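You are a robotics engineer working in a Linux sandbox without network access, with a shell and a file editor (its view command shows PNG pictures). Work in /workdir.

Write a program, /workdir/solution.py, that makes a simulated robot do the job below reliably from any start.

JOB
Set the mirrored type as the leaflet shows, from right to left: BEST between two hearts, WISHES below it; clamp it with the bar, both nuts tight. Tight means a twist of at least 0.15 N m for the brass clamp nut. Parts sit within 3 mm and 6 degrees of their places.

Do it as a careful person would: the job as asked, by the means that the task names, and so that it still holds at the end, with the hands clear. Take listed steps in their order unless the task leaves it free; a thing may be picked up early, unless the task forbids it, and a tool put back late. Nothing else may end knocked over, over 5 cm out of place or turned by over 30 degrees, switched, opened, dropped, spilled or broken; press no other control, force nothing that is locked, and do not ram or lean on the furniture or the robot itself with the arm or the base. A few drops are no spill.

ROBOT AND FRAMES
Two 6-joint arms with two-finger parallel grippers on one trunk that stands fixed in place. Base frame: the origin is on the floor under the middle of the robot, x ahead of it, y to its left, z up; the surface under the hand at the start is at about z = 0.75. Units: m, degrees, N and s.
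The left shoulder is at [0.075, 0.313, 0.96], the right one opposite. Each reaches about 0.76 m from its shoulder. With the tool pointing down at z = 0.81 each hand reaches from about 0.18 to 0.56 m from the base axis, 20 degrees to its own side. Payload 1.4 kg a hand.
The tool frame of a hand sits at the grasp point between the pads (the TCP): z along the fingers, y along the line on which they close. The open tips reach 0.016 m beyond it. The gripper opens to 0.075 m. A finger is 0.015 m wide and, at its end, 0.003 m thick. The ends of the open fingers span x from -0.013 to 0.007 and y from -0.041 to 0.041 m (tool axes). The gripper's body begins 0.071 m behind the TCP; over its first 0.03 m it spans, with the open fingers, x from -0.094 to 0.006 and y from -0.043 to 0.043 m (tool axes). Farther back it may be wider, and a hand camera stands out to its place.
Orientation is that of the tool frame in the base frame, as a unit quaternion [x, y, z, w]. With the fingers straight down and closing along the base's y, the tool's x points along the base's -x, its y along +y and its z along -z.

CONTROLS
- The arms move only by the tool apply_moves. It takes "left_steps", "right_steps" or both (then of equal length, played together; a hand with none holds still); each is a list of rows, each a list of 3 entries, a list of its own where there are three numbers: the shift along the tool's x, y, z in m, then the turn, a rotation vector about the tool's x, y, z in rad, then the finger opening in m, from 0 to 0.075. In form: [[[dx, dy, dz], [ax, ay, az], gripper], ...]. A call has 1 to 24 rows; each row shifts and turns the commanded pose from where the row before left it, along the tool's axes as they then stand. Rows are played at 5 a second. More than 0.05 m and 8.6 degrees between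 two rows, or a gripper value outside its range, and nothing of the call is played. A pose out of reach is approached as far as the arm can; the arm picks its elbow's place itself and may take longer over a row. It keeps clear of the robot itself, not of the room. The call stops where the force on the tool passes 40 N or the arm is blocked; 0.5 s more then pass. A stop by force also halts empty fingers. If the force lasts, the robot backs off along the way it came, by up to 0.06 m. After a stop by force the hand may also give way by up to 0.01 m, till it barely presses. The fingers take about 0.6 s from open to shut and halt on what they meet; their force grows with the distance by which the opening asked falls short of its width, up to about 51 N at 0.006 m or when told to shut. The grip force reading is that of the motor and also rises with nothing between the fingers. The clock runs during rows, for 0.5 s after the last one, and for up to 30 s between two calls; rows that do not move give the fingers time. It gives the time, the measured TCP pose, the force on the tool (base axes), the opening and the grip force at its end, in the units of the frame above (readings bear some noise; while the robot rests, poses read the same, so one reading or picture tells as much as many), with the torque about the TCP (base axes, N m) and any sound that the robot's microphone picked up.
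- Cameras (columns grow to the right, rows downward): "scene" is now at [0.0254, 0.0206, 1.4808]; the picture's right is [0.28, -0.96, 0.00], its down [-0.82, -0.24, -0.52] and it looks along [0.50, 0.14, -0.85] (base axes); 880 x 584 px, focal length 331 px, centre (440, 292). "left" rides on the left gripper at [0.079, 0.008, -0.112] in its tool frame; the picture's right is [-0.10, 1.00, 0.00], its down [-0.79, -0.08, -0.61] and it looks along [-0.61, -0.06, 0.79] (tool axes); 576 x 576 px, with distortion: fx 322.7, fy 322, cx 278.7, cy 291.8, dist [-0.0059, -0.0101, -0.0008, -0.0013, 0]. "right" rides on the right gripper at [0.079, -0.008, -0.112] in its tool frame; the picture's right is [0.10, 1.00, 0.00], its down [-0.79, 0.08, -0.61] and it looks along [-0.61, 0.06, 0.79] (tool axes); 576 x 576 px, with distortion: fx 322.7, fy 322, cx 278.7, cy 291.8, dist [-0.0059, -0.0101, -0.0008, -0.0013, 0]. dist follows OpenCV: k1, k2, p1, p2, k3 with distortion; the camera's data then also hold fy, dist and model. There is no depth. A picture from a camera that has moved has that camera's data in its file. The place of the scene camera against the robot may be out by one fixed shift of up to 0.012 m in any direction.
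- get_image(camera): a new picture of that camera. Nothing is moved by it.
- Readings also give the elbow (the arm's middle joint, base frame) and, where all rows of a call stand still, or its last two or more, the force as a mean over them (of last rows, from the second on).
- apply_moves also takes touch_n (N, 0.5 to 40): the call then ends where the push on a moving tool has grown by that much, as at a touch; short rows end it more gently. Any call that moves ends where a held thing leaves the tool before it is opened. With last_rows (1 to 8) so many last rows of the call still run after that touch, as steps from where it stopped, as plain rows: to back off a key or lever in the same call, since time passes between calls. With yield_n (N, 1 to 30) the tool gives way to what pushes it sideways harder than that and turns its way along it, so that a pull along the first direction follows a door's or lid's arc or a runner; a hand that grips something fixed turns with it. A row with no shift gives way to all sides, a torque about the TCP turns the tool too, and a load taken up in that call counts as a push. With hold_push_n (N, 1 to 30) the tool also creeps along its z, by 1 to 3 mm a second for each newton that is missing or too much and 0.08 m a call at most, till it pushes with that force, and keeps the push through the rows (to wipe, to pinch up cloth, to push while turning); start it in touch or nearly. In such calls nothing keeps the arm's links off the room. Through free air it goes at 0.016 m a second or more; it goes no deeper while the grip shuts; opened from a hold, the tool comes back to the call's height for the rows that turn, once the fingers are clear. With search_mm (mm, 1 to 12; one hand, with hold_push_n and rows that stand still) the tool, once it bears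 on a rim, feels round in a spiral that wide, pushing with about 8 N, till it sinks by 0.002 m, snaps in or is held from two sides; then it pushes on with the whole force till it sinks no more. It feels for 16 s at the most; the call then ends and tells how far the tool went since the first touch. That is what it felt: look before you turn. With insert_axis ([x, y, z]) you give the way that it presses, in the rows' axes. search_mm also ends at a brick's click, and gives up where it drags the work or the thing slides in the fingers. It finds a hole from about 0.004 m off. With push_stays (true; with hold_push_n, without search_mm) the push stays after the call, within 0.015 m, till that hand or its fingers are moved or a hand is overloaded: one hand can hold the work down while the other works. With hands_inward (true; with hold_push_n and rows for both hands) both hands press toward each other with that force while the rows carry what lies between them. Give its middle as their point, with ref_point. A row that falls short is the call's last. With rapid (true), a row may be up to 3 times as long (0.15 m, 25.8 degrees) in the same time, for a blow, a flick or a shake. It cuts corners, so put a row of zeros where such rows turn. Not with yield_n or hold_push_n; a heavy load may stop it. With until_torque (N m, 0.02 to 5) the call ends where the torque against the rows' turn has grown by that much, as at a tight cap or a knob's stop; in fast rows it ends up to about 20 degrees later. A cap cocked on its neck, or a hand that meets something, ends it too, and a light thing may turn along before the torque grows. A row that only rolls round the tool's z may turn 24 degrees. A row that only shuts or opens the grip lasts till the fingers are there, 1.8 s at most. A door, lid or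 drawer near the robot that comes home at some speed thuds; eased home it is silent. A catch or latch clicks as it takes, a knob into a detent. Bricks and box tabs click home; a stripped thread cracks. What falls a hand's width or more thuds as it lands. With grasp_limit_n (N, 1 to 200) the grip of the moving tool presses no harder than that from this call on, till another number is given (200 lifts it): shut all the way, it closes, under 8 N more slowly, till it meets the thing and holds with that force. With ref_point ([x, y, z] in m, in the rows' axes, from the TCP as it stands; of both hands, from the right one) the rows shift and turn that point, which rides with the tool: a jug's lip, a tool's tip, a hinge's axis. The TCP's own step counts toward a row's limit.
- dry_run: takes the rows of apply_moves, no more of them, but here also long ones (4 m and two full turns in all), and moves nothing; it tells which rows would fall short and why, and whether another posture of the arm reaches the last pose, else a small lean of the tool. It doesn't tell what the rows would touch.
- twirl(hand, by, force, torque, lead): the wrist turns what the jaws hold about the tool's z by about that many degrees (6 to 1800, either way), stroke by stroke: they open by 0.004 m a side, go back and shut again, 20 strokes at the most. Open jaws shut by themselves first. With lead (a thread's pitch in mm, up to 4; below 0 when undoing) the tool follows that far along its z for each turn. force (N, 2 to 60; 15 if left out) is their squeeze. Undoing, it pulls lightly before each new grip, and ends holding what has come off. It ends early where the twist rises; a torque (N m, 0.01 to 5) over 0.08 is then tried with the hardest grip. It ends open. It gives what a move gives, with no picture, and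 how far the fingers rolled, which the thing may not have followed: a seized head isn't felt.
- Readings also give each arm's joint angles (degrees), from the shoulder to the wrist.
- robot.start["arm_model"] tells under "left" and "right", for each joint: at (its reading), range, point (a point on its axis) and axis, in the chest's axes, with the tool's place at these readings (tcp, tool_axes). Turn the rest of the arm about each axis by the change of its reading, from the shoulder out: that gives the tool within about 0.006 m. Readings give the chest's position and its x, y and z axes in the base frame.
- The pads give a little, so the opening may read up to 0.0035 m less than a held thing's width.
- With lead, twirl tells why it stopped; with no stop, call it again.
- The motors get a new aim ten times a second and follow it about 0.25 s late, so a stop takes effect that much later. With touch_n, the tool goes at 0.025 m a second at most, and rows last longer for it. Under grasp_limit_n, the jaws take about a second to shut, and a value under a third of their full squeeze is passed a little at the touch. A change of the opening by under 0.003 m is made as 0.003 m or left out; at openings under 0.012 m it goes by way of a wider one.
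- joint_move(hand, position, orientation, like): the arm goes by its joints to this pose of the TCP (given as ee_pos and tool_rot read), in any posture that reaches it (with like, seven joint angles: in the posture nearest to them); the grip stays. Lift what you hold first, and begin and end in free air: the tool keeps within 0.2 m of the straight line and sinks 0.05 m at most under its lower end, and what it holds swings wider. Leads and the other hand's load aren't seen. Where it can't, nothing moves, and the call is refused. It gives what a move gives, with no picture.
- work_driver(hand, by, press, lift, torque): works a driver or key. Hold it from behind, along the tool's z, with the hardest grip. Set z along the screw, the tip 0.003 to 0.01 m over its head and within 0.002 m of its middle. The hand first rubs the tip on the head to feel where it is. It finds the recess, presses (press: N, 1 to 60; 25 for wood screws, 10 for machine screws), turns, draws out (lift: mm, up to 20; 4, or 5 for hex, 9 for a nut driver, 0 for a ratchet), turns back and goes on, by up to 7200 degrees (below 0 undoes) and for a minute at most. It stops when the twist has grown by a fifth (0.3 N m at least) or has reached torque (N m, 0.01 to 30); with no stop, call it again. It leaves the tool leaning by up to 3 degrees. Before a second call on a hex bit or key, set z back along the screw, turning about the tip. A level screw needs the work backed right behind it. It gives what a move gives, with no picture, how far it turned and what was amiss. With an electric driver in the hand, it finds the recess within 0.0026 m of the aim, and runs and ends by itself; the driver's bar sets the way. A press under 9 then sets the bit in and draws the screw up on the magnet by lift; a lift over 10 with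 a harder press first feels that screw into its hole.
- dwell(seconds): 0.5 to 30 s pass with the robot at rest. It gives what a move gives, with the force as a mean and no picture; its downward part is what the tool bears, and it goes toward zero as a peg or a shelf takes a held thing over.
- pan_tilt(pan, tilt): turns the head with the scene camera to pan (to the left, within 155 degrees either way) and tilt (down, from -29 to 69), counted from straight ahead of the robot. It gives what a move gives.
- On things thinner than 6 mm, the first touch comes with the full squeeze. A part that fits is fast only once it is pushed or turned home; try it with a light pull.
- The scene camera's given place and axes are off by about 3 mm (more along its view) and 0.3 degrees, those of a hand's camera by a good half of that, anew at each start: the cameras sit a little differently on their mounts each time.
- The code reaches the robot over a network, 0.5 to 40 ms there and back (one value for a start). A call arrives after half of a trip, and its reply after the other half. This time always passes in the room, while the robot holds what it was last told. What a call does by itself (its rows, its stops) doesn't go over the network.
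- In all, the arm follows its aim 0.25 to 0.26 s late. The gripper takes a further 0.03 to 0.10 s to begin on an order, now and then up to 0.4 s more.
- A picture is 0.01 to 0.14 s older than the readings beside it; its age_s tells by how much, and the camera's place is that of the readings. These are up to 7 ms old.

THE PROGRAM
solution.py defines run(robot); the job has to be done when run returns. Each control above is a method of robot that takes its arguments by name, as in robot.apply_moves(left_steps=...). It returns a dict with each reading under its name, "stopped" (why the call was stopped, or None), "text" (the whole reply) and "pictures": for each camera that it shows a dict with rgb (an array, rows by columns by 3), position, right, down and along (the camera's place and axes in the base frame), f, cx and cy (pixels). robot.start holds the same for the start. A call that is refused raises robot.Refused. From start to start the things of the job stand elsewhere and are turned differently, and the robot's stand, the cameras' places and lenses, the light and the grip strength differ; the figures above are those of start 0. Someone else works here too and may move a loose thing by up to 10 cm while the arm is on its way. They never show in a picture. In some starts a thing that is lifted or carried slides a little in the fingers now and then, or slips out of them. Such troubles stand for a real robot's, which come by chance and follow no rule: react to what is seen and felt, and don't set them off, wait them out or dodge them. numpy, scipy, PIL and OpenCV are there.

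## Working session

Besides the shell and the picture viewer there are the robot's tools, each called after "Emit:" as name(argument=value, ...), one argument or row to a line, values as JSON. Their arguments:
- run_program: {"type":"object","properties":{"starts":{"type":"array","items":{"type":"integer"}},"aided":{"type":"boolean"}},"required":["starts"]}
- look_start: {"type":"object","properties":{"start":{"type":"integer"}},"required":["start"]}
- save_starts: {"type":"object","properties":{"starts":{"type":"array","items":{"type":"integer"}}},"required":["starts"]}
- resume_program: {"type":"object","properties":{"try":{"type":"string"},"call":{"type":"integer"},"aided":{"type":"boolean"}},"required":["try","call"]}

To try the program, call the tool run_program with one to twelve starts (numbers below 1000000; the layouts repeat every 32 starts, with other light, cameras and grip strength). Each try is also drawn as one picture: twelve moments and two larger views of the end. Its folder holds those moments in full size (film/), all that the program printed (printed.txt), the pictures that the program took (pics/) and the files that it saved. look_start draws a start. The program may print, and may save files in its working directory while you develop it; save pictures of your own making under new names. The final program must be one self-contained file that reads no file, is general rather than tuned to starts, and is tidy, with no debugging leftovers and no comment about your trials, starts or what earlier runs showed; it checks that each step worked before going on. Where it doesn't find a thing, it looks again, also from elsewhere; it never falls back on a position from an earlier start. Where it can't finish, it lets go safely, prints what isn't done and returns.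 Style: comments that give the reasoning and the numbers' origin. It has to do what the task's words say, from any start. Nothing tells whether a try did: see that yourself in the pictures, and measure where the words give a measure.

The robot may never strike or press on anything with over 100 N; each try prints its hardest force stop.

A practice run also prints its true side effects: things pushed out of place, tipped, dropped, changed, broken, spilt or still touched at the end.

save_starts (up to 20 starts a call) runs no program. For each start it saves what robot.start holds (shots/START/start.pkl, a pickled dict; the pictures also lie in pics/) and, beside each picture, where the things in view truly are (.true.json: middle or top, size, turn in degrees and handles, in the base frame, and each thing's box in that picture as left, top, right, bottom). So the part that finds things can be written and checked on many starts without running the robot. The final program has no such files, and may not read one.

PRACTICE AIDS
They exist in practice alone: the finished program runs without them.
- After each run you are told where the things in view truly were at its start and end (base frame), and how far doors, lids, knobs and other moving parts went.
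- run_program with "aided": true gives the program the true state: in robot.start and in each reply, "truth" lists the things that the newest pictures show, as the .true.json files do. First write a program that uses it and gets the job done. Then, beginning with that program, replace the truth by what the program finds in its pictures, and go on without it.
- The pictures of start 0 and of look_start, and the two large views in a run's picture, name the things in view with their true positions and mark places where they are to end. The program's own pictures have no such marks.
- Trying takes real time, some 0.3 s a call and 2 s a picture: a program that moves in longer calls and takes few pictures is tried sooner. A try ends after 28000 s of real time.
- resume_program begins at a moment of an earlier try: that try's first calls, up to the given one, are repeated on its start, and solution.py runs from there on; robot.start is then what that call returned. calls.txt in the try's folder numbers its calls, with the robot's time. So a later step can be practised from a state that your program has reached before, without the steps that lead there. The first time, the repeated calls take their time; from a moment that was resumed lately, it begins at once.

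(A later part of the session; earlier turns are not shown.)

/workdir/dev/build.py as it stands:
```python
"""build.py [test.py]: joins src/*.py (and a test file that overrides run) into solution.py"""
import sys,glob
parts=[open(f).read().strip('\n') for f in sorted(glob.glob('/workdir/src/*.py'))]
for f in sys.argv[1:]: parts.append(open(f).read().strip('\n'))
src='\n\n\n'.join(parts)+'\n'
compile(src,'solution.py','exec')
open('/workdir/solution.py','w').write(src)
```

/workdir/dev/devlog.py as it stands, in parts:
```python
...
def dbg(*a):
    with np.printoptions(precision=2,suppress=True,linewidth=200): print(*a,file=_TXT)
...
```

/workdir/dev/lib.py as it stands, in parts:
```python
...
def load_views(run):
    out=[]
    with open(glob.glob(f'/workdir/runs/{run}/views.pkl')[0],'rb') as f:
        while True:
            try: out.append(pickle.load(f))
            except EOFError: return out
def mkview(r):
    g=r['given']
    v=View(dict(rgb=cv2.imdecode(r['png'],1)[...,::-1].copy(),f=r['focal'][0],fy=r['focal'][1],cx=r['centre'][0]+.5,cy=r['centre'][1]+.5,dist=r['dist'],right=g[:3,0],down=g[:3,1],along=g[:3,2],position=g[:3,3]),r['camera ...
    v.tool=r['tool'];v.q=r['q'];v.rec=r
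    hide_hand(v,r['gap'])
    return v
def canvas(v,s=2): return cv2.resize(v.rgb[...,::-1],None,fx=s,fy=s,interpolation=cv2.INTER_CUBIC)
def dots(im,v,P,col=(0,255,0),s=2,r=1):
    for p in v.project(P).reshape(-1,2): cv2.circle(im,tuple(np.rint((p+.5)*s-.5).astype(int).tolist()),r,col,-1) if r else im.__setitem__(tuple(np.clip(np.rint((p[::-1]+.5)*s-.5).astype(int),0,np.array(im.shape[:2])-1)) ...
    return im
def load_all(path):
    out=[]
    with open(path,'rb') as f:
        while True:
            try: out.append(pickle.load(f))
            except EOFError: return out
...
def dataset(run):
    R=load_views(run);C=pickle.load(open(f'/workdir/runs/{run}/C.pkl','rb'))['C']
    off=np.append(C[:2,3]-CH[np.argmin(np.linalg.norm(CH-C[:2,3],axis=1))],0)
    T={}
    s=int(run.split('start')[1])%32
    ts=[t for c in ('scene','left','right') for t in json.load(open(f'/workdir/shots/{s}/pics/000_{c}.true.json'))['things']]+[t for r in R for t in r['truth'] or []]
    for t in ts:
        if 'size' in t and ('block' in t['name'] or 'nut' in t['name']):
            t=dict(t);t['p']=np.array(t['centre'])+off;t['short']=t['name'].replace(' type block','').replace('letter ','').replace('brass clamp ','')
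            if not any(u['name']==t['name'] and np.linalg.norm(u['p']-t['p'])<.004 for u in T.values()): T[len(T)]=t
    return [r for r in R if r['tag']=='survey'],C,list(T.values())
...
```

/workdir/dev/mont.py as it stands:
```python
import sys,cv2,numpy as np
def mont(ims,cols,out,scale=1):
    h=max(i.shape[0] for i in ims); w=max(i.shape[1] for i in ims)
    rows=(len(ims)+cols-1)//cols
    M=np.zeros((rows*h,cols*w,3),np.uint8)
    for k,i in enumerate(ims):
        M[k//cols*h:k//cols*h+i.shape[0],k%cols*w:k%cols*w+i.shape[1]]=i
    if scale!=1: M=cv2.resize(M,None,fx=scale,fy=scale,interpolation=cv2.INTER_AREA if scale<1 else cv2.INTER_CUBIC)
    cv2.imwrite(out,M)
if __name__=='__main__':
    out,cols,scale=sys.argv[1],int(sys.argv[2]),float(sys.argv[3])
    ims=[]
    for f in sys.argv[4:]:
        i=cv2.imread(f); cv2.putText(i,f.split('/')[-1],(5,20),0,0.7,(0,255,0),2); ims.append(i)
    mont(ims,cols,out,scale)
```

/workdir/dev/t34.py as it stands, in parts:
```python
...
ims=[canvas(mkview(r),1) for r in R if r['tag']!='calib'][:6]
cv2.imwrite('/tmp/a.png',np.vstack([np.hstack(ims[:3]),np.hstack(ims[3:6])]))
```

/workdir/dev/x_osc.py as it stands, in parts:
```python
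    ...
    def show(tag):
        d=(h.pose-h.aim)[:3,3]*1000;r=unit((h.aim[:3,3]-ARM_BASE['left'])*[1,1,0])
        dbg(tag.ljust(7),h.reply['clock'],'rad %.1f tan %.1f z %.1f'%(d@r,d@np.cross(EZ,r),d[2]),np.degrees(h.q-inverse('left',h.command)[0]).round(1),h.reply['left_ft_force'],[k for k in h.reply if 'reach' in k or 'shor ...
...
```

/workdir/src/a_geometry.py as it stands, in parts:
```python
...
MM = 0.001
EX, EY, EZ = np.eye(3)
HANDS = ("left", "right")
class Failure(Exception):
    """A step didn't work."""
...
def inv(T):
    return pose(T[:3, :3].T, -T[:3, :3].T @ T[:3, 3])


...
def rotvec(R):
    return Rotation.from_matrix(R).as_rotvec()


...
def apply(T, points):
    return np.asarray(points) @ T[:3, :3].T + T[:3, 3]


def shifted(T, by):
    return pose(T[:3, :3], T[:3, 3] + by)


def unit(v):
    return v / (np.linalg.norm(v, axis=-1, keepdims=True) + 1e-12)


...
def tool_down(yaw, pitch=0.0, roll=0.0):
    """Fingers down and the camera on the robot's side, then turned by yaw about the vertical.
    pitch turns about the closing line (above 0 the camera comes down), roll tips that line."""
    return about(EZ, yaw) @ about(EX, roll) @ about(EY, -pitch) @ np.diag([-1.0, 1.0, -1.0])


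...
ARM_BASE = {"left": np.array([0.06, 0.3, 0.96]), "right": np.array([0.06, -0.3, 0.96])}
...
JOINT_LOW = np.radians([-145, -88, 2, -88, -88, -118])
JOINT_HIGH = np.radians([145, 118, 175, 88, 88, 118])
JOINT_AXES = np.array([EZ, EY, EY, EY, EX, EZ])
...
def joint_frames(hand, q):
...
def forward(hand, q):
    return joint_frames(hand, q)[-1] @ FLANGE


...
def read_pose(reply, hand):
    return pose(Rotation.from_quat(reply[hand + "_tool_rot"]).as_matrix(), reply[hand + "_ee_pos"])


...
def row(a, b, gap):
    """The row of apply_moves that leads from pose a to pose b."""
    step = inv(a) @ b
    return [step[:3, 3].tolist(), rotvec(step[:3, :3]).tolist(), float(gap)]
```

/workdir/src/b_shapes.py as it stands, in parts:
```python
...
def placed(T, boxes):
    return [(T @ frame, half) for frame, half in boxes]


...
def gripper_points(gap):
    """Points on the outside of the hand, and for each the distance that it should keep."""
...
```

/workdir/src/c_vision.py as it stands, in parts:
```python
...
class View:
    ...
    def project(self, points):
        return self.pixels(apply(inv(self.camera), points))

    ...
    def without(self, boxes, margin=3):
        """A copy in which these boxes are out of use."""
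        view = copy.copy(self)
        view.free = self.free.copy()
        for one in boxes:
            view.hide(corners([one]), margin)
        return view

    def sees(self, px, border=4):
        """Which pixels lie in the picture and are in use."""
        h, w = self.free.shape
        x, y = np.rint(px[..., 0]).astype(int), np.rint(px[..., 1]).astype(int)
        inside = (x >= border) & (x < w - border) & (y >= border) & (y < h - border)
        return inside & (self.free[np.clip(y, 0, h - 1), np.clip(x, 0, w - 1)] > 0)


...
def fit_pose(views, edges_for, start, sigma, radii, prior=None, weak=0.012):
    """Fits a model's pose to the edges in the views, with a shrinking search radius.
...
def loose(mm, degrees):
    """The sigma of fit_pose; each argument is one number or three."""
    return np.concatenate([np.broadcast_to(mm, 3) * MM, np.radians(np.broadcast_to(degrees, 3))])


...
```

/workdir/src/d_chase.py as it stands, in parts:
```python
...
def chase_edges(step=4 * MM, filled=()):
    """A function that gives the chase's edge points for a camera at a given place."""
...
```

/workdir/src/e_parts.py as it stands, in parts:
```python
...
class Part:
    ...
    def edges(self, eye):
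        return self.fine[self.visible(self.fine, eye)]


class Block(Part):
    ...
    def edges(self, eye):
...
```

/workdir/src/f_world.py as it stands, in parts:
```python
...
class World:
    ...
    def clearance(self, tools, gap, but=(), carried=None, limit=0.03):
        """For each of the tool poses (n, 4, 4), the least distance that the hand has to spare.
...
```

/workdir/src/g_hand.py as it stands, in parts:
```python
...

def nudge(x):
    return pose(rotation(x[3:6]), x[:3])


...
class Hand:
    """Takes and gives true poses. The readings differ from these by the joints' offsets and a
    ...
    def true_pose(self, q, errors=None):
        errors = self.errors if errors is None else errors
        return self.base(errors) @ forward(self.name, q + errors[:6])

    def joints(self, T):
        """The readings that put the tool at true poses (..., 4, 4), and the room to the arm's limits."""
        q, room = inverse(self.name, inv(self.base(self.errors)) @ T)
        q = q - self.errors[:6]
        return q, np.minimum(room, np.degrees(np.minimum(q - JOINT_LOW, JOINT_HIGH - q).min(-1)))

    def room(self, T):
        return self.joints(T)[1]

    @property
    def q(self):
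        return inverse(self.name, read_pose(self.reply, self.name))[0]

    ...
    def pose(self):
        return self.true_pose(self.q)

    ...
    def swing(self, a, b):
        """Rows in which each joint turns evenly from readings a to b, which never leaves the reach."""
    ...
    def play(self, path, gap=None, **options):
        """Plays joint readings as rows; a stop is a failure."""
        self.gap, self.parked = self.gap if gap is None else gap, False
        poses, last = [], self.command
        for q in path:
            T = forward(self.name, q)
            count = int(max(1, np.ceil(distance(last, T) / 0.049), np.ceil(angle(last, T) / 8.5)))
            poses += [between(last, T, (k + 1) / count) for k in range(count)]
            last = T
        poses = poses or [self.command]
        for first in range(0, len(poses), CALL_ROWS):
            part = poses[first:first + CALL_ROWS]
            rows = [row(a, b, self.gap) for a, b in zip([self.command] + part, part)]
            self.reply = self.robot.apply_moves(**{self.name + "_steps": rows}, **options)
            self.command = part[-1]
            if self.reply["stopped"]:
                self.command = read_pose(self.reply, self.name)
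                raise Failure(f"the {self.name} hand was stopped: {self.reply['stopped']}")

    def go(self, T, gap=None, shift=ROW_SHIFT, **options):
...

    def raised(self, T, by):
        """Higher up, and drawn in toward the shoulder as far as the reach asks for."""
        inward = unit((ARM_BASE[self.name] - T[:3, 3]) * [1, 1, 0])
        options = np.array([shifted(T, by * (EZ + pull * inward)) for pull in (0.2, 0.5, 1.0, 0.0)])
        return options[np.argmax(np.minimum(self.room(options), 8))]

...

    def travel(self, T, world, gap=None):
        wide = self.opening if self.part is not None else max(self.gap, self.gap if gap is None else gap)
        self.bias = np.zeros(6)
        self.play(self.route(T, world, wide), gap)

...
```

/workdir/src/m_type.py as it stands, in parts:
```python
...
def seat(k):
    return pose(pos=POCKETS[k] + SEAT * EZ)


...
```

```bash
cd /workdir; for s in 0 7 14; do echo "=== $s"; cut -c1-220 runs/015_start$s/dev.txt; done; grep -v "^ *$" runs/015_start7/calls.txt | tail -4 | cut -c1-300
```

```text
=== 0
[('S block', np.float64(0.68)), ('E block', np.float64(0.78)), ('A block', np.float64(0.75)), ('heart block', np.float64(0.64)), ('F block', np.float64(0.76)), ('N block', np.float64(0.72)), ('I block', np.float64(0.73))
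## 0 heart block right cost 1.36 at [-202.88 -178.05   -5.63] up [-0.  0.  1.] tool z [-0.34  0.   -0.94] home 0.2s t=56
   took 0.81 [ 1.36 -0.41 -0.2 ] 2.3 0.0212
   chase [-0.61  1.6  -0.96] 0.79 346
   hover 0.73 [2.1  2.58 1.72]
   land   [ 2.9 -3.1 -5.8] rot [-9.  -5.8  0.7] 
   corner [-1.   1.7 -4.7] rot [-8.9 -5.2  0.3] 
   press  [ 0.2 -0.5 -5.9] rot [-0.5 -0.3 -0. ] [([0, 0, 0], 2, -90.0)]
   chase [-1.25  1.31 -0.75] 0.77 293
   verdict [0.63 0.02 0.08] 0.6
   SET [([0, 0, 0], 0, -90.0)]
## 1 B block right cost 2.44 at [ 101.48 -242.87    2.87] up [0. 0. 1.] tool z [ 0.34 -0.   -0.94] ('stop', array([-180.,  -90.]), array([0., 0., 1.])) 0.3s t=88
   took 0.82 [-0.01 -0.27  1.24] 2.1 0.0192
   FAIL: the B block is no longer where it was
   found [('block', np.float64(0.72))]
## 1 block left cost 2.83 at [ -5.97 360.34 -11.31] up [-0.  1.  0.] tool z [ 0.5  -0.   -0.87] ('stop', array([-120.,   30.]), array([0.  , 0.17, 0.98])) 0.4s t=30
   took 0.80 [ 1.23 -0.55 -0.44] 1.4 0.0212
   put T block 0.83 [-2.52 -3.   -0.06] 175.9
## 1 block left cost 2.85 at [-87.69 328.59 -10.43] up [-0.  1.  0.] tool z [-0.64  0.   -0.77] ('stop', array([-180.,  150.]), array([0.  , 0.17, 0.98])) 0.5s t=146
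   changed: the heart block lies otherwise than it seemed
## 1 block left cost 3.03 at [-90.55 261.77 -10.19] up [0. 1. 0.] tool z [-0.64 -0.   -0.77] ('stop', array([-180.,  150.]), array([0.  , 0.17, 0.98])) 0.5s t=151
   changed: the S block lies otherwise than it seemed
## 1 block left cost 2.90 at [ -99.81 -112.08  -11.14] up [-0.  1.  0.] tool z [-0.64  0.   -0.77] ('stop', array([-180.,  150.]), array([0.  , 0.17, 0.98])) 0.5s t=153
   changed: the B block lies otherwise than it seemed
## 1 B block left cost 2.95 at [ -99.63 -110.35  -11.58] up [-0. -1.  0.] tool z [-0.64 -0.   -0.77] ('stop', array([-180.,  150.]), array([ 0.  , -0.17,  0.98])) 0.3s t=156
   took 0.77 [ 1.11 -0.66 -0.19] 0.1 0.0212
   FAIL: the B block is no longer where it was
   found []
## 1 block left cost 4.99 at [113.91 352.54 -10.72] up [0. 1. 0.] tool z [-0.5   0.   -0.87] ('stop', array([-180.,  -60.]), array([-0.,  1.,  0.])) 0.3s t=180
   FAIL: the block is no longer where it was
=== 7
[('W block', np.float64(0.69)), ('E block', np.float64(0.58)), ('A block', np.float64(0.7)), ('N block', np.float64(0.78)), ('S block', np.float64(0.6)), ('S block', np.float64(0.74)), ('F block', np.float64(0.65)), ('T 
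## 0 heart block right cost 1.19 at [ -80.53 -238.49   -1.93] up [-0.43 -0.    0.9 ] tool z [-0.15  0.43 -0.89] home 0.4s t=54
   took 0.80 [ 1.14  0.95 -0.15] 0.3 0.0211
   chase [-0.78  0.82 -1.32] 0.90 305
   hover 0.69 [1.2  2.85 3.22]
   land   [ 1.  -2.9 -2.8] rot [-9.  -5.7  0.7] 
   corner [-0.9  2.1 -2.8] rot [-8.3 -5.6  0.7] 
   press  [-0.3 -1.3 -6. ] rot [0.2 0.  0. ] [([0, 0, 0], 0, -90.0)]
   chase [-1.17  0.78 -0.73] 0.90 234
   verdict [-0.14 -1.68 -0.5 ] 1.6
   SET [([0, 0, 0], 0, -90.0)]
## 1 block left cost 2.62 at [ 64.24 368.79  -5.82] up [-0.98 -0.   -0.18] tool z [ 0.51 -0.   -0.86] ('stop', array([-180.,   60.]), array([-0.34,  0.  ,  0.94])) 0.4s t=26
   took 0.79 [-44.32  -0.9  -31.65] 30.0 0.019
   FAIL: the left hand was stopped: stopped in row 16 (left hand): the force on the tool passed its limit at 45 N (the readings are from after the stop); the commanded pose is now the measured one
=== 14
[('A block', np.float64(0.79)), ('N block', np.float64(0.67)), ('S block', np.float64(0.84)), ('E block', np.float64(0.8)), ('S block', np.float64(0.71)), ('heart block', np.float64(0.79)), ('F block', np.float64(0.74)),
## 0 heart block left cost 2.49 at [-44.01 268.78   3.24] up [0. 0. 1.] tool z [ 0. -0. -1.] ('stop', array([-120.,   60.]), array([0., 0., 1.])) 0.4s t=28
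   took 0.80 [ 1.37  1.06 -0.2 ] 0.2 0.0192
   put heart block 0.81 [0.57 0.63 0.15] 0.2
## 0 heart block right cost 1.55 at [-119.42   60.63   -5.85] up [-0. -0.  1.] tool z [-0.5   0.   -0.87] home 0.5s t=55
   took 0.85 [-1.98 -0.1   0.76] 0.5 0.0213
   chase [ 1.21 -0.49 -0.54] 0.78 360
   hover 0.75 [ 0.02  0.01 -0.01]
   land   [ 1.8 -2.7 -3.1] rot [-9.1 -5.9  0.8] 
   corner [-6.   6.  -4.8] rot [-7.9 -4.8  1.1] 
   press  [-3.3  1.8 -5.8] rot [0.2 0.6 0.5] [([0, 0, 0], 1, -90.0)]
   chase [ 0.37 -0.94 -1.11] 0.76 295
   verdict [-2.17  2.45  0.78] 2.8
   chase [-0.3   0.52  0.44] 0.84 329
   hover 0.75 [-0.43  0.3  -0.35]
   land   [-0.1 -1.9 -3.3] rot [-9.2 -5.7  0.8] 
   corner [-4.7  5.5 -2.8] rot [-7.7 -4.9  0.5] 
   press  [-2.   1.6 -6.3] rot [0.2 0.3 0.1] [([0, 0, 0], 2, -90.0)]
   chase [-0.01 -0.14 -0.93] 0.77 297
   verdict [-1.85  2.66  1.32] 3.1
   chase [-0.42  0.73  0.62] 0.80 324
   hover 0.77 [-0.   -2.45 -3.23]
   land   [ 1.2 -1.7 -3.9] rot [-9.1 -5.8  0.6] 
   corner [-5.2  4.6 -3.5] rot [-8.  -5.   0.5] 
   press  [-2.   1.2 -6.5] rot [0.3 0.1 0.3] [([0, 1, 0], 2, -90.0)]
   chase [-0.54 -0.23 -1.17] 0.76 297
   verdict [-1.58  2.32  1.47] 2.9
   chase [-0.43  0.88  1.01] 0.80 325
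   hover 0.75 [-0.78 -1.37 -2.5 ]
   land   [ 1.3 -6.6 -3.8] rot [-9.3 -5.7  0.5] 
   corner [-5.7  6.1 -1.9] rot [-7.4 -4.8  0.5] 
   press  [-1.6  0.  -6.9] rot [0.  0.5 0.3] [([0, 1, 0], 2, -89.0)]
   chase [ 0.06 -0.77 -0.72] 0.77 296
   verdict [-1.63  1.91  1.09] 2.5
   chase [-0.32  0.71  1.14] 0.82 323
   hover 0.70 [-4.26 -2.04 -5.79]
   land   [ 2.8 -2.9 -4. ] rot [-9.  -5.8  0.4] 
   corner [-5.3  4.8 -5.1] rot [-7.8 -4.9  0.5] 
   press  [-2.8  2.  -7.3] rot [0.3 0.5 0. ] [([0, 1, 0], 2, -90.0)]
   chase [-0.98  0.67 -1.34] 0.78 295
   verdict [-1.8   2.22  1.16] 2.8
   chase [-0.63  0.91  1.19] 0.80 320
   hover 0.72 [ 0.16 -0.42 -0.81]
   land   [-0.6 -3.5 -3.7] rot [-9.1 -5.8  0.4] 
   corner [-26.1  20.9  -0.7] rot [-6.  -1.5  1.6] 
   press  [-19.4  14.4   0.5] rot [2.2 3.2 0.8] []
   chase [ 1.74  2.61 -0.83] 0.57 298
   verdict [-20.43  12.38   7.14] 24.3
   FAIL: the heart block didn't go into its pocket
87 113.8 s apply_moves
88 113.8 s get_image
89 115.4 s apply_moves
90 119.0 s apply_moves
```

```bash
cd /workdir/dev; cat > show.py <<'E'
from lib import *
# show.py run i,j,k [crop]  -> /tmp/a.png ; without indices lists tags
R=load_views(sys.argv[1])
if len(sys.argv)<3:
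    last=None
    for i,r in enumerate(R):
        if (r['tag'],r['hand'])!=last: print(i,r['tag'],r['hand'][0],end=' | ');last=(r['tag'],r['hand'])
    print(len(R));sys.exit()
idx=[]
for a in sys.argv[2].split(','):
    idx+=list(range(int(a.split(':')[0]),int(a.split(':')[1]))) if ':' in a else [int(a)]
mode=sys.argv[3] if len(sys.argv)>3 else 'top'
ims=[]
for i in idx:
    r=R[i];v=mkview(r);s=2 if mode=='zoom' else 1;im=canvas(v,s)
    for kind,T,glyph in r.get('parts',[]) if mode!='raw' else []:
        p=globals()[kind](T);p.glyph=glyph;E=p.edges(apply(inv(T),v.camera[:3,3]));P=apply(T,E[:,:3])
        if (apply(inv(v.camera),P)[:,2]>.03).all(): dots(im,v,P[v.sees(v.project(P),1)|(s==2)],(0,255,0),s,0)
    im=im[130*2:330*2,180*2:380*2] if mode=='zoom' else cv2.resize(im[:390],None,fx=.7,fy=.7,interpolation=cv2.INTER_AREA)
    cv2.putText(im,'%d %s'%(i,r['tag']),(3,14),0,.5,(0,255,255),1);ims.append(im)
while len(ims)%4 and len(ims)>4: ims.append(0*ims[0])
cv2.imwrite('/tmp/a.png',np.vstack([np.hstack(ims[k:k+4]) for k in range(0,len(ims),4)]))
E
for s in 0 7 14; do python3 show.py 015_start$s; done
```

```text
0 survey l | 11 survey r | 22 take0 r | 24 set0 r | 26 take1 r | 28 put1 r | 30 again r | 34 take1 l | 36 put1 l | 38 take1 l | 43 put1 l | 45 again l | 49 take1 l | 50
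0 survey l | 12 survey r | 24 take0 r | 26 set0 r | 28 take1 l | 30 put1 l | 31
0 survey l | 12 survey r | 23 take0 l | 25 put0 l | 27 take0 r | 29 set0 r | 41
```

```bash
cd /workdir/dev; python3 show.py 015_start0 26:30,41:45; cp /tmp/a.png /tmp/b.png; python3 show.py 015_start7 28:31; cp /tmp/a.png /tmp/c.png;  python3 show.py 015_start14 28:32 zoom
```

```text
(no output)
```

View /tmp/b.png

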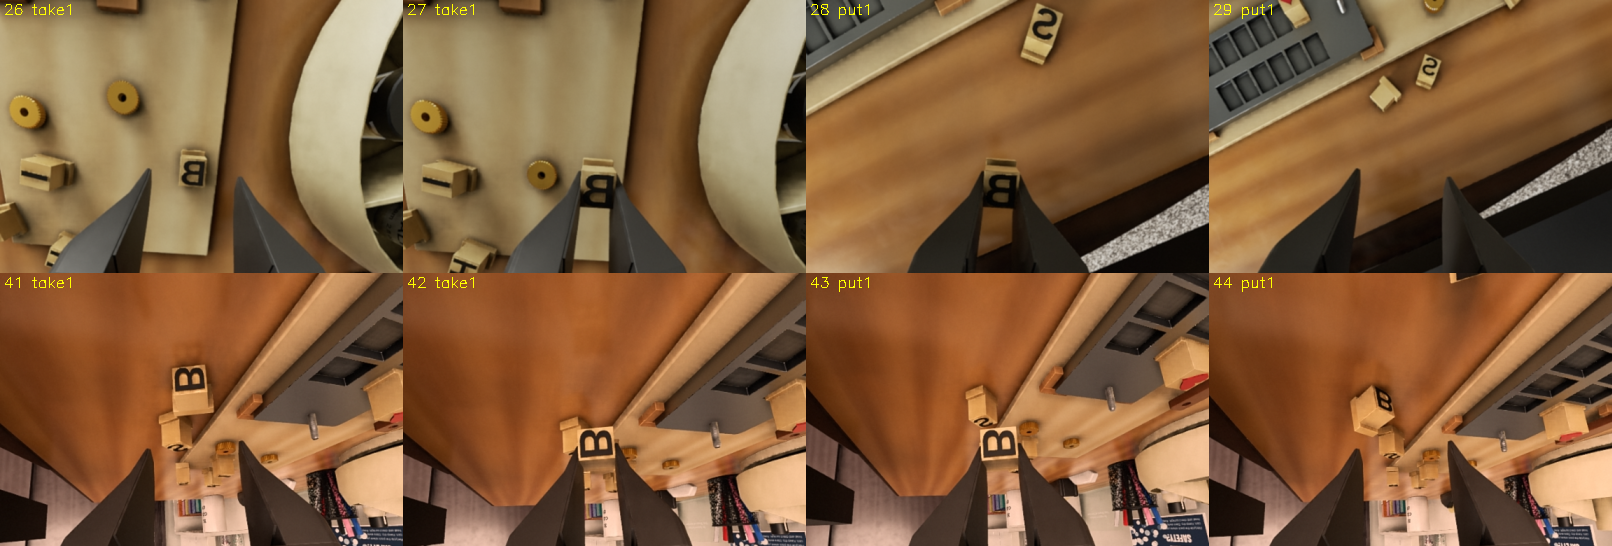

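View /tmp/c.png

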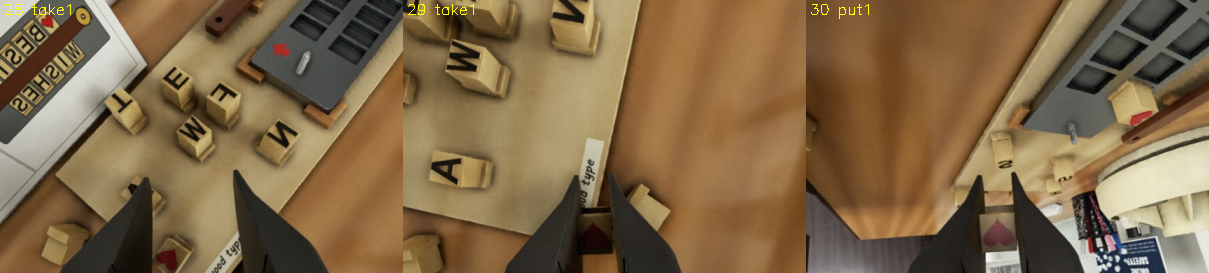

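View /tmp/a.png

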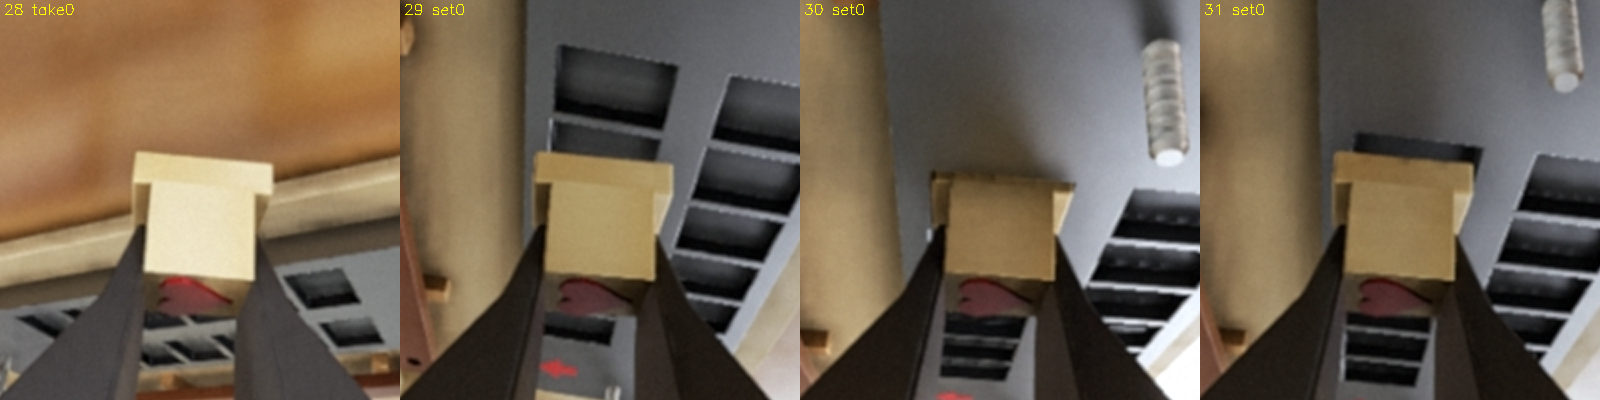

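```bash
cd /workdir/dev; cat > t36.py <<'E'
from lib import *
for run in sys.argv[1:]:
  M=load_all(f'../runs/{run}/moves.pkl');last={}
  for i,m in enumerate(M):
    a,b=forward(m['hand'],m['q']),forward(m['hand'],m['cmd']);d=(a-b)[:3,3]*1000
    bad=np.linalg.norm(d)>14 and not m['tag'].startswith('set')
    if bad and not last.get(m['hand']):
        p=[x for x in M[:i] if x['hand']==m['hand']][-1]
        print(run,i,m['hand'],m['tag'],'t%.0f'%m['clock'],d.round(),'\n  prev',np.degrees(p['cmd']).round(),'\n  cmd ',np.degrees(m['cmd']).round(),b[:3,3],'\n  got ',np.degrees(m['q']).round())
    last[m['hand']]=bad
E
python3 t36.py 015_start0 015_start7 015_start14; ls ../runs/015_start0; sed -n 60,70p ../runs/015_start7/calls.txt | cut -c1-200
```

```text
015_start0 50 right put1 t108 [-1. -3. 14.] 
  prev [ -0.  62.  51.  68.  20. -92.] 
  cmd  [ 67.  26. 117.  40. -22.  81.] [ 0.27 -0.05  0.82] 
  got  [ 67.  23. 117.  42. -21.  81.]
015_start0 91 left put1 t165 [  89. -241.   40.] 
  prev [-50.  28. 115.  -6. -13. -12.] 
  cmd  [-71.  14. 150.  21.  39. -73.] [0.25 0.17 0.82] 
  got  [-50.  22. 114.   0. -13. -12.]
015_start7 14 left  t27 [ -64. -208.  -19.] 
  prev [ -8. -39. 149.  51. -18.  12.] 
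  cmd  [ 27.  -0. 117.  64.  -2. -48.] [0.25 0.43 0.93] 
  got  [-12. -35. 146.  53. -12.  21.]
C.pkl
calls.txt
dev.txt
film
film.png
moves.pkl
pics
printed.txt
solution.py
views.pkl
60 72.5 s apply_moves
61 72.5 s get_image
62 77.4 s apply_moves
63 77.4 s get_image
64 78.2 s apply_moves
65 79.3 s apply_moves
66 80.0 s apply_moves
67 81.4 s apply_moves
68 83.1 s apply_moves
69 85.4 s apply_moves
70 85.5 s get_image
```

```bash
cd /workdir; cat > dev/x_dry.py <<'E'
def run(robot):
    rng=np.random.default_rng(int(robot.start['left_ee_pos'][0]*1e4))
    H={n:Hand(robot,n) for n in HANDS}
    for h in H.values(): h.play(h.swing(h.q,h.joints(pose(tool_down(-20 * h.side), [0.25, 0.44 * h.side, 0.93]))[0]))
    out=[]
    for h in H.values():
        n=0
        while n<130:
            T=pose(tool_down(rng.uniform(-180,180),rng.uniform(-45,52),rng.uniform(-25,25)),[rng.uniform(.15,.42),rng.uniform(-.2,.5)*h.side,rng.uniform(.77,.97)])
            q,room=h.joints(T)
            if room<5 or (q[2]<np.radians(125) and abs(T[1,3])>.15 and rng.uniform()<.8): continue
            path=h.swing(h.q,q)
            if len(path)>24: continue
            n+=1;P=[h.command]+[forward(h.name,x) for x in path]
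            r=robot.dry_run(**{h.name+'_steps':[row(a,b,.075) for a,b in zip(P,P[1:])]})
            out.append((h.name,path,r if n<3 else r['text']))
    pickle.dump(out,open('dry.pkl','wb'))
    h=H['left']
    h.play(h.swing(h.q,np.radians([-8,-39,149,51,-18,12.])));dbg(h.reply['text'])
    h.play(h.swing(h.q,np.radians([27,0,117,64,-2,-48.])));dbg(h.reply['text']);dbg(list(h.reply))
E
python3 dev/build.py dev/devlog.py dev/x_dry.py
```

```text
(no output)
```

Emit:
run_program(
  starts=[7],
  aided=true,
)

```text
start 7: the program ran to its end; ended at 10 s after 264 calls; force stops 0; side effects: none; picture: runs/016_start7/film.png
truly, at the start (base frame, m): heart type block middle [0.436, 0.352, 0.774], turned 5.0 degrees; letter b type block middle [0.404, -0.279, 0.774], turned -79.0 degrees; letter e type block middle [0.519, 0.408, 0.764], turned -164.0 degrees; letter s type block middle [0.516, -0.155, 0.774], turned 115.0 degrees; letter t type block middle [0.558, 0.279, 0.774], turned 85.0 degrees; heart type block middle [0.375, -0.197, 0.77], turned 113.0 degrees; letter w type block middle [0.488, 0.261, 0.774], turned -93.0 degrees; letter i type block middle [0.228, -0.132, 0.765], turned -160.0 degrees; letter s type block middle [0.409, -0.124, 0.774], turned -153.0 degrees; letter h type block middle [0.545, -0.215, 0.774], turned 138.0 degrees; letter e type block middle [0.532, 0.232, 0.774], turned 88.0 degrees; letter s type block middle [0.363, 0.334, 0.76], turned -21.0 degrees; clamp bar middle [0.551, 0.04, 0.771], turned -90.0 degrees; brass clamp nut middle [0.452, -0.31, 0.755], turned 107.0 degrees; brass clamp nut middle [0.511, -0.288, 0.764], turned -49.0 degrees; letter a type block middle [0.489, 0.33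, 0.774], turned -90.0 degrees
truly, at the end (base frame, m): heart type block middle [0.436, 0.352, 0.774], turned 5.0 degrees; letter b type block middle [0.404, -0.279, 0.774], turned -79.0 degrees; letter e type block middle [0.519, 0.408, 0.764], turned -164.0 degrees; letter s type block middle [0.516, -0.155, 0.774], turned 115.0 degrees; letter t type block middle [0.558, 0.279, 0.774], turned 85.0 degrees; heart type block middle [0.375, -0.197, 0.77], turned 113.0 degrees; letter w type block middle [0.488, 0.261, 0.774], turned -93.0 degrees; letter i type block middle [0.228, -0.132, 0.765], turned -160.0 degrees; letter s type block middle [0.409, -0.124, 0.774], turned -153.0 degrees; letter h type block middle [0.545, -0.215, 0.774], turned 138.0 degrees; letter e type block middle [0.532, 0.232, 0.774], turned 88.0 degrees; letter s type block middle [0.363, 0.334, 0.76], turned -21.0 degrees; clamp bar middle [0.551, 0.04, 0.771], turned -90.0 degrees; brass clamp nut middle [0.452, -0.31, 0.755], turned 107.0 degrees; brass clamp nut middle [0.511, -0.288, 0.764], turned -49.0 degrees; letter a type block middle [0.489, 0.33, 0.774], turned -90.0 degrees
```

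```bash
cd /workdir/dev; cut -c1-500 ../runs/016_start7/dev.txt | grep -v "^\(left\|right\)_\|^chest\|^head\|truth" | head -20; python3 - <<'E'
from lib import *
import re,collections
D=pickle.load(open('../runs/016_start7/dry.pkl','rb'))
print({k:str(v)[:200] for k,v in D[0][2].items() if k!='truth'})
c=collections.defaultdict(list)
for h,p,t in D:
    t=t if isinstance(t,str) else t['text']
    c[re.sub(r'[-\d.]+','#',t)[:130]].append(t)
for k,v in sorted(c.items(),key=lambda kv:-len(kv[1]))[:8]: print(len(v),v[0][:700])
E
```

```text
clock: 8.3
left hand out of reach, approached as far as the arm can: row 4 (row 4: the arm would meet the robot's body; short by 0.009 m and 1.0 degrees)
left joints allow a turn about the tool's z of: [110.0, 0.0]
clock: 10.0
left joints allow a turn about the tool's z of: [60.0, -180.0]
{'stopped': 'None', 'text': "left hand would fall short: row 23 (row 23: the arm would meet the robot's body; short by 0.014 m and 2.0 degrees; no clear posture reaches the last pose from here)", 'left hand would fall short': "row 23 (row 23: the arm would meet the robot's body; short by 0.014 m and 2.0 degrees; no clear posture reaches the last pose from here)", 'pictures': '{}'}
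201 every row is in reach
18 left hand would fall short: row 23 (row 23: the arm would meet the robot's body; short by 0.014 m and 2.0 degrees; no clear posture reaches the last pose from here)
9 right hand would fall short: row 19 (row 19: the arm would meet the robot's body; short by 0.025 m and 3.0 degrees; no clear posture reaches the last pose from here)
7 right hand would fall short: row 15, 16 (row 15: the arm would meet the robot's body; short by 0.023 m and 2.0 degrees; no clear posture reaches the last pose from here)
6 left hand would fall short: row 16, 17 (row 16: the arm would meet the robot's body; short by 0.025 m and 2.0 degrees; no clear posture reaches the last pose from here)
5 right hand would fall short: row 9, 10, 11 (row 9: the arm would meet the robot's body; short by 0.009 m and 6.0 degrees; no clear posture reaches the last pose from here)
3 left hand would fall short: row 5, 6, 7 (row 5: the arm would meet the robot's body; short by 0.015 m and 4.0 degrees; no clear posture reaches the last pose from here; it does with the tool turned by [-2.0, 28.0, 10.0] degrees about the base axes)
2 right hand would fall short: row 6, 7, 8, 9 (row 6: the arm would meet the robot's body; short by 0.014 m and 2.0 degrees; no clear posture reaches the last pose from here; it does with the tool turned by [-24.0, 13.0, -13.0] degrees about the base axes)
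```

```bash
cd /workdir/dev; cat > t37.py <<'E'
from lib import *
import re
D=pickle.load(open('../runs/016_start7/dry.pkl','rb'))
X=[]
for h,p,t in D:
    t=t if isinstance(t,str) else t['text']
    m=re.search(r'short: row (\d+)',t);n=int(m.group(1))-1 if m else len(p)
    if m and 'body' not in t: print(t[:120]);continue
    X+=[(h,q,0,0) for q in p[:n]]+([(h,p[n],1,float(re.search(r'by ([\d.]+) m',t).group(1)))] if m else [])
pts,_=gripper_points(.075)
def feats(h,q):
    P=apply(forward(h,q),pts);fr=joint_frames(h,q);a,b=fr[1][:3,3],fr[2][:3,3]
    s=np.clip((P-a)@(b-a)/.264**2,0,1);du=np.linalg.norm(P-a-s[:,None]*(b-a),axis=1)
    i=P[:,0].argmin();d=np.hypot(P[:,0]-.06,np.abs(P[:,1])-.3);j=d.argmin();dt=np.hypot(P[:,0],P[:,1]);k=dt.argmin()
    return [P[i,0],abs(P[i,1]),P[i,2],d[j],P[j,2],dt[k],P[k,2],du.min()]
F=np.array([feats(h,q) for h,q,_,_ in X]);bad=np.array([x[2] for x in X])>0
np.set_printoptions(precision=3)
print('minx y z | dbase z | dtrunk z | dupper')
for f,x in list(zip(F[bad],[x for x in X if x[2]]))[::2]: print(f,x[3],np.degrees(x[1]).round().astype(int))
print('ok min',F[~bad].min(0),np.percentile(F[~bad],1,axis=0))
E
python3 t37.py
```

```text
minx y z | dbase z | dtrunk z | dupper
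[0.092 0.152 0.913 0.058 0.905 0.165 0.908 0.217] 0.014 [-78  64  36  82  -9 -99]
[0.139 0.173 0.956 0.123 0.813 0.205 0.978 0.129] 0.02 [-21  18 135  49 -14  43]
[0.093 0.002 0.96  0.166 1.003 0.093 0.96  0.17 ] 0.025 [-75  48  74  70  19  17]
[0.074 0.328 0.939 0.031 0.939 0.288 0.889 0.038] 0.017 [-10 -32 157  37   0 -19]
[0.119 0.145 0.901 0.133 1.019 0.188 0.901 0.125] 0.009 [-36 -16 154  29 -22 -86]
[0.111 0.292 0.98  0.052 0.98  0.242 1.109 0.04 ] 0.007 [-33 -31 140  74  16 -42]
[0.13  0.145 0.838 0.17  0.838 0.169 0.837 0.269] 0.042 [-71  42  89  25  41  59]
[0.055 0.018 0.867 0.237 0.99  0.058 0.867 0.241] 0.028 [-75  26 114  30  32  42]
[0.154 0.321 1.013 0.096 1.013 0.338 1.01  0.062] 0.007 [ 22  14 130  60  -2  14]
[0.137 0.046 0.924 0.205 0.785 0.143 0.949 0.246] 0.004 [-57  48  91  47 -30  61]
[0.037 0.105 0.88  0.165 0.874 0.08  0.865 0.169] 0.007 [-68  16 131  46  33  73]
[0.105 0.058 1.008 0.156 0.881 0.12  1.008 0.158] 0.004 [-69  -1 147  -5  22   2]
[0.098 0.35  0.943 0.049 0.947 0.33  0.947 0.033] 0.01 [ 27 -38 152  31 -13  -7]
[0.159 0.179 0.84  0.122 0.857 0.239 0.84  0.138] 0.007 [-21   3 149  34  44  81]
[0.152 0.202 0.867 0.095 0.914 0.208 0.898 0.095] 0.007 [-35 -20 157  23  -6 -39]
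[0.08  0.178 0.965 0.059 0.928 0.187 0.955 0.051] 0.006 [-20 -21 148  61  20  67]
[0.149 0.024 0.842 0.213 0.856 0.151 0.842 0.212] 0.023 [ 64  34 106  34   6  13]
[0.137 0.151 0.946 0.168 0.946 0.172 0.872 0.274] 0.025 [ 64  31 110   2  38  28]
[0.08  0.333 1.026 0.023 1.021 0.304 1.021 0.015] 0.03 [ -6 -11 143  61  -7   2]
[0.106 0.346 0.975 0.065 0.975 0.351 0.977 0.045] 0.007 [-47  -3 140  44   3  -8]
[0.136 0.289 0.883 0.077 0.883 0.256 0.934 0.075] 0.01 [ -9 -34 159  46  31  84]
[0.128 0.137 0.992 0.157 0.996 0.177 0.997 0.14 ] 0.02 [ 55  -6 152  18 -20  81]
[0.147 0.17  0.853 0.127 0.894 0.218 0.881 0.127] 0.011 [ 45  11 138  50 -19  60]
[0.078 0.291 1.019 0.02  1.019 0.293 1.098 0.026] 0.014 [ 16 -26 140  58 -15   2]
[0.158 0.244 0.821 0.113 0.821 0.205 0.936 0.122] 0.011 [ 20  12 135  56  -8 -83]
[0.115 0.486 0.943 0.162 0.8   0.458 0.8   0.143] 0.006 [ -61    9  155    3   21 -108]
[0.095 0.321 0.962 0.041 0.962 0.291 1.063 0.031] 0.003 [ 15 -30 151  39 -10  17]
[0.119 0.093 0.871 0.214 0.879 0.145 0.853 0.251] 0.037 [ 67  25 121  10  11  41]
[0.119 0.328 0.941 0.061 0.951 0.268 0.975 0.042] 0.013 [-10 -28 145  71  20  99]
[0.12  0.04  0.891 0.189 0.892 0.126 0.891 0.173] 0.027 [ 57  18 122  52   9  51]
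ok min [0.001 0.    0.765 0.005 0.766 0.06  0.764 0.026] [0.064 0.007 0.834 0.056 0.837 0.124 0.841 0.053]
```

```bash
cd /workdir; python3 - <<'E'
p='src/g_hand.py';s=open(p).read()
s=s.replace('''    def room(self, T):
        return self.joints(T)[1]
''','''    def room(self, T):
        """Also to the robot's own body, for which 3 mm count as a degree."""
        points = BULK @ np.swapaxes(T[..., :3, :3], -1, -2) + T[..., None, :3, 3]
        ahead = np.maximum(points[..., 0] - CHEST_FRONT, np.abs(points[..., 1]) - CHEST_HALF).min(-1)
        return np.minimum(self.joints(T)[1], ahead / (3 * MM))
''')
s=s.replace('''

def nudge(''','''# dry_run refuses poses in which the hand's outermost points come nearer to the chest than this.
CHEST_FRONT, CHEST_HALF = 0.14, 0.40
BULK = np.array([(104, 0, -128), (92, 0, -105), (-94, 45, -55), (-94, -45, -55), (-44, 45, -130), (-44, -45, -130),
                 (-80, 0, -195), (-8, 0, -195)]) * MM


def nudge(''',1)
s=s.replace('''            if self.reply["stopped"]:
                self.command = read_pose(self.reply, self.name)
                raise Failure(f"the {self.name} hand was stopped: {self.reply['stopped']}")
''','''            if self.reply["stopped"] or "out of reach" in self.reply["text"]:
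                why = self.reply["stopped"] or "a pose was out of its reach"
                self.resync()
                raise Failure(f"the {self.name} hand was stopped: {why}")

    def resync(self):
        """After a row that fell short the robot's command isn't known; this sets it to where the tool is."""
        self.command = read_pose(self.reply, self.name)
        try:
            self.reply = self.robot.joint_move(hand=self.name, position=list(self.reply[self.name + "_ee_pos"]),
                                               orientation=list(self.reply[self.name + "_tool_rot"]),
                                               like=list(self.reply[self.name + "_joint angles"]))
        except self.robot.Refused:
            pass
''')
old=s[s.index("    def raised("):s.index("    def travel(")]
new='''    def raised(self, T, by, ahead):
        """Higher up and farther ahead, but drawn in toward the shoulder as far as the reach asks for."""
        inward = unit((ARM_BASE[self.name] - T[:3, 3]) * [1, 1, 0])
        ahead = np.clip(ahead - T[0, 3], 0, 0.1)
        options = np.array([shifted(T, by * (EZ + pull * inward) + ahead * EX) for pull in (0.0, 0.2, 0.5, 1.0)])
        return options[np.argmax(np.minimum(self.room(options), 8))]

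    def route(self, T, world, gap):
        """The lowest way to T that keeps the margin, or else the one that comes nearest to it."""
        start, best = self.aim, (-np.inf, None)
        carried = None if self.part is None else apply(inv(self.grip), self.part.hull)
        low = min(start[2, 3], T[2, 3])
        for rise, ahead in itertools.product((0.0, 0.025, 0.05, 0.08, 0.12), (0.0, 0.36)):
            ends = [self.raised(end, max(0.0, rise - 0.7 * (end[2, 3] - low)), ahead) for end in (start, T)]
            stops = self.joints(np.array([start] + ends + [T]))[0]
            fine = np.concatenate([np.linspace(a, b, 2 + int(np.degrees(np.abs(b - a) * [3, 3, 3, 2, 2, 1]).max() / 5))
                                   for a, b in zip(stops, stops[1:])])
            tools = np.array([self.true_pose(q) for q in fine])
            spare = world.clearance(tools, gap, carried=carried, limit=self.margin + 0.01)
            # Near its ends the way can't have more room than the ends themselves.
            steps = [np.linalg.norm(tools[:, :3, 3] - end[:3, 3], axis=1) for end in (start, T)]
            wanted = np.minimum(self.margin, np.minimum(spare[0] + 0.2 * steps[0], spare[-1] + 0.2 * steps[1]) - 2 * MM)
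            room = self.room(np.concatenate([tools, ends]))
            merit = min(0.0, (spare - wanted).min(), (room.min() - min(4, room[0] - 0.5, self.room(T) - 0.5)) * MM)
            if merit > best[0]:
                best = merit, [q for a, b in zip(stops, stops[1:]) for q in self.swing(a, b)]
            if best[0] == 0:
                break
        if best[0] < -0.6 * self.margin:
            raise Failure(f"there is no free way for the {self.name} hand")
        return best[1]

'''
s=s.replace(old,new)
open(p,'w').write(s)
p='src/a_geometry.py';s=open(p).read()
s=s.replace("JOINT_HIGH = np.radians([145, 118, 175, 88, 88, 118])","JOINT_HIGH = np.radians([145, 118, 156, 88, 88, 118])      # the elbow less, as the hand would meet the arm")
open(p,'w').write(s)
E
cd dev; cat > t38.py <<'E'
from lib import *
from t35 import offline_hands
run=sys.argv[1];R=load_views(run);C=pickle.load(open(f'/workdir/runs/{run}/C.pkl','rb'))['C'];M=load_all(f'../runs/{run}/moves.pkl')
ims=[]
for i in map(int,sys.argv[2].split(',')):
    v=mkview(R[i]);m=[x for x in M if x['clock']<=R[i]['clock']][-1]
    B=C@seat(0);v2=v.without(placed(B,Block.shape))
    T,sh,n=fit_pose([v2],chase_edges(2.5*MM,[0]),C,loose((2.5,2.5,1.5),.4),(6,4,3,2,2))
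    v.free[:]=1;p=Block(T@seat(0));p.glyph='heart'
    B=fit_pose([v],p.edges,p.pose,loose(3,2),(4,3,2,2))
    print(i,np.degrees(v.q-m['q']),(T-C)[:3,3]*1000,sh,'block',(inv(p.pose)@B[0])[:3,3]*1000,B[1],'in tool',(inv(v.tool)@B[0])[:3,3]*1000,np.degrees(rotvec((inv(v.tool)@B[0])[:3,:3])))
    im=canvas(v,3);dots(im,v,apply(T,chase_edges(2.5*MM,[0])(apply(inv(T),v.camera[:3,3]))[:,:3]),(0,255,0),3);dots(im,v,apply(p.pose,p.edges(apply(inv(p.pose),v.camera[:3,3]))[:,:3]),(255,0,255),3)
    ims.append(im[120*3:330*3,180*3:420*3])
cv2.imwrite('/tmp/a.png',np.hstack(ims[:2]))
E
python3 t38.py 015_start14 30,32,34,36,38
```

```text
30 [-0.23  0.61 -1.1   0.72  0.04  0.19] [ 0.33 -0.9  -1.13] 0.76427966 block [ 0.08 -2.17  1.54] 0.64627546 in tool [ 4.78 -0.21 10.81] [ 112.09 -110.26  -29.25]
32 [-0.28  0.46 -0.73  0.39  0.16  0.21] [-0.01 -0.12 -0.94] 0.7701327 block [0.13 0.26 0.87] 0.70602876 in tool [ 3.36 -0.02 12.53] [ 111.26 -111.89  -27.86]
34 [-0.2   0.51 -0.76  0.43  0.11  0.19] [-0.61 -0.02 -1.27] 0.7870196 block [ 0.18 -1.08  1.26] 0.73671544 in tool [ 4.6  -0.12 11.23] [ 111.02 -110.83  -29.47]
36 [-0.23  0.4  -0.74  0.46  0.07  0.15] [ 0.05 -0.76 -0.72] 0.77493584 block [ 0.14 -0.42  1.36] 0.66030663 in tool [ 3.83 -0.09 11.58] [ 111.74 -110.7   -28.  ]
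38 [-0.26  0.54 -0.97  0.63  0.09  0.3 ] [-1.    0.7  -1.36] 0.7767666 block [0.29 0.06 1.12] 0.7685791 in tool [ 3.64 -0.14 11.58] [ 111.34 -111.82  -28.24]
```

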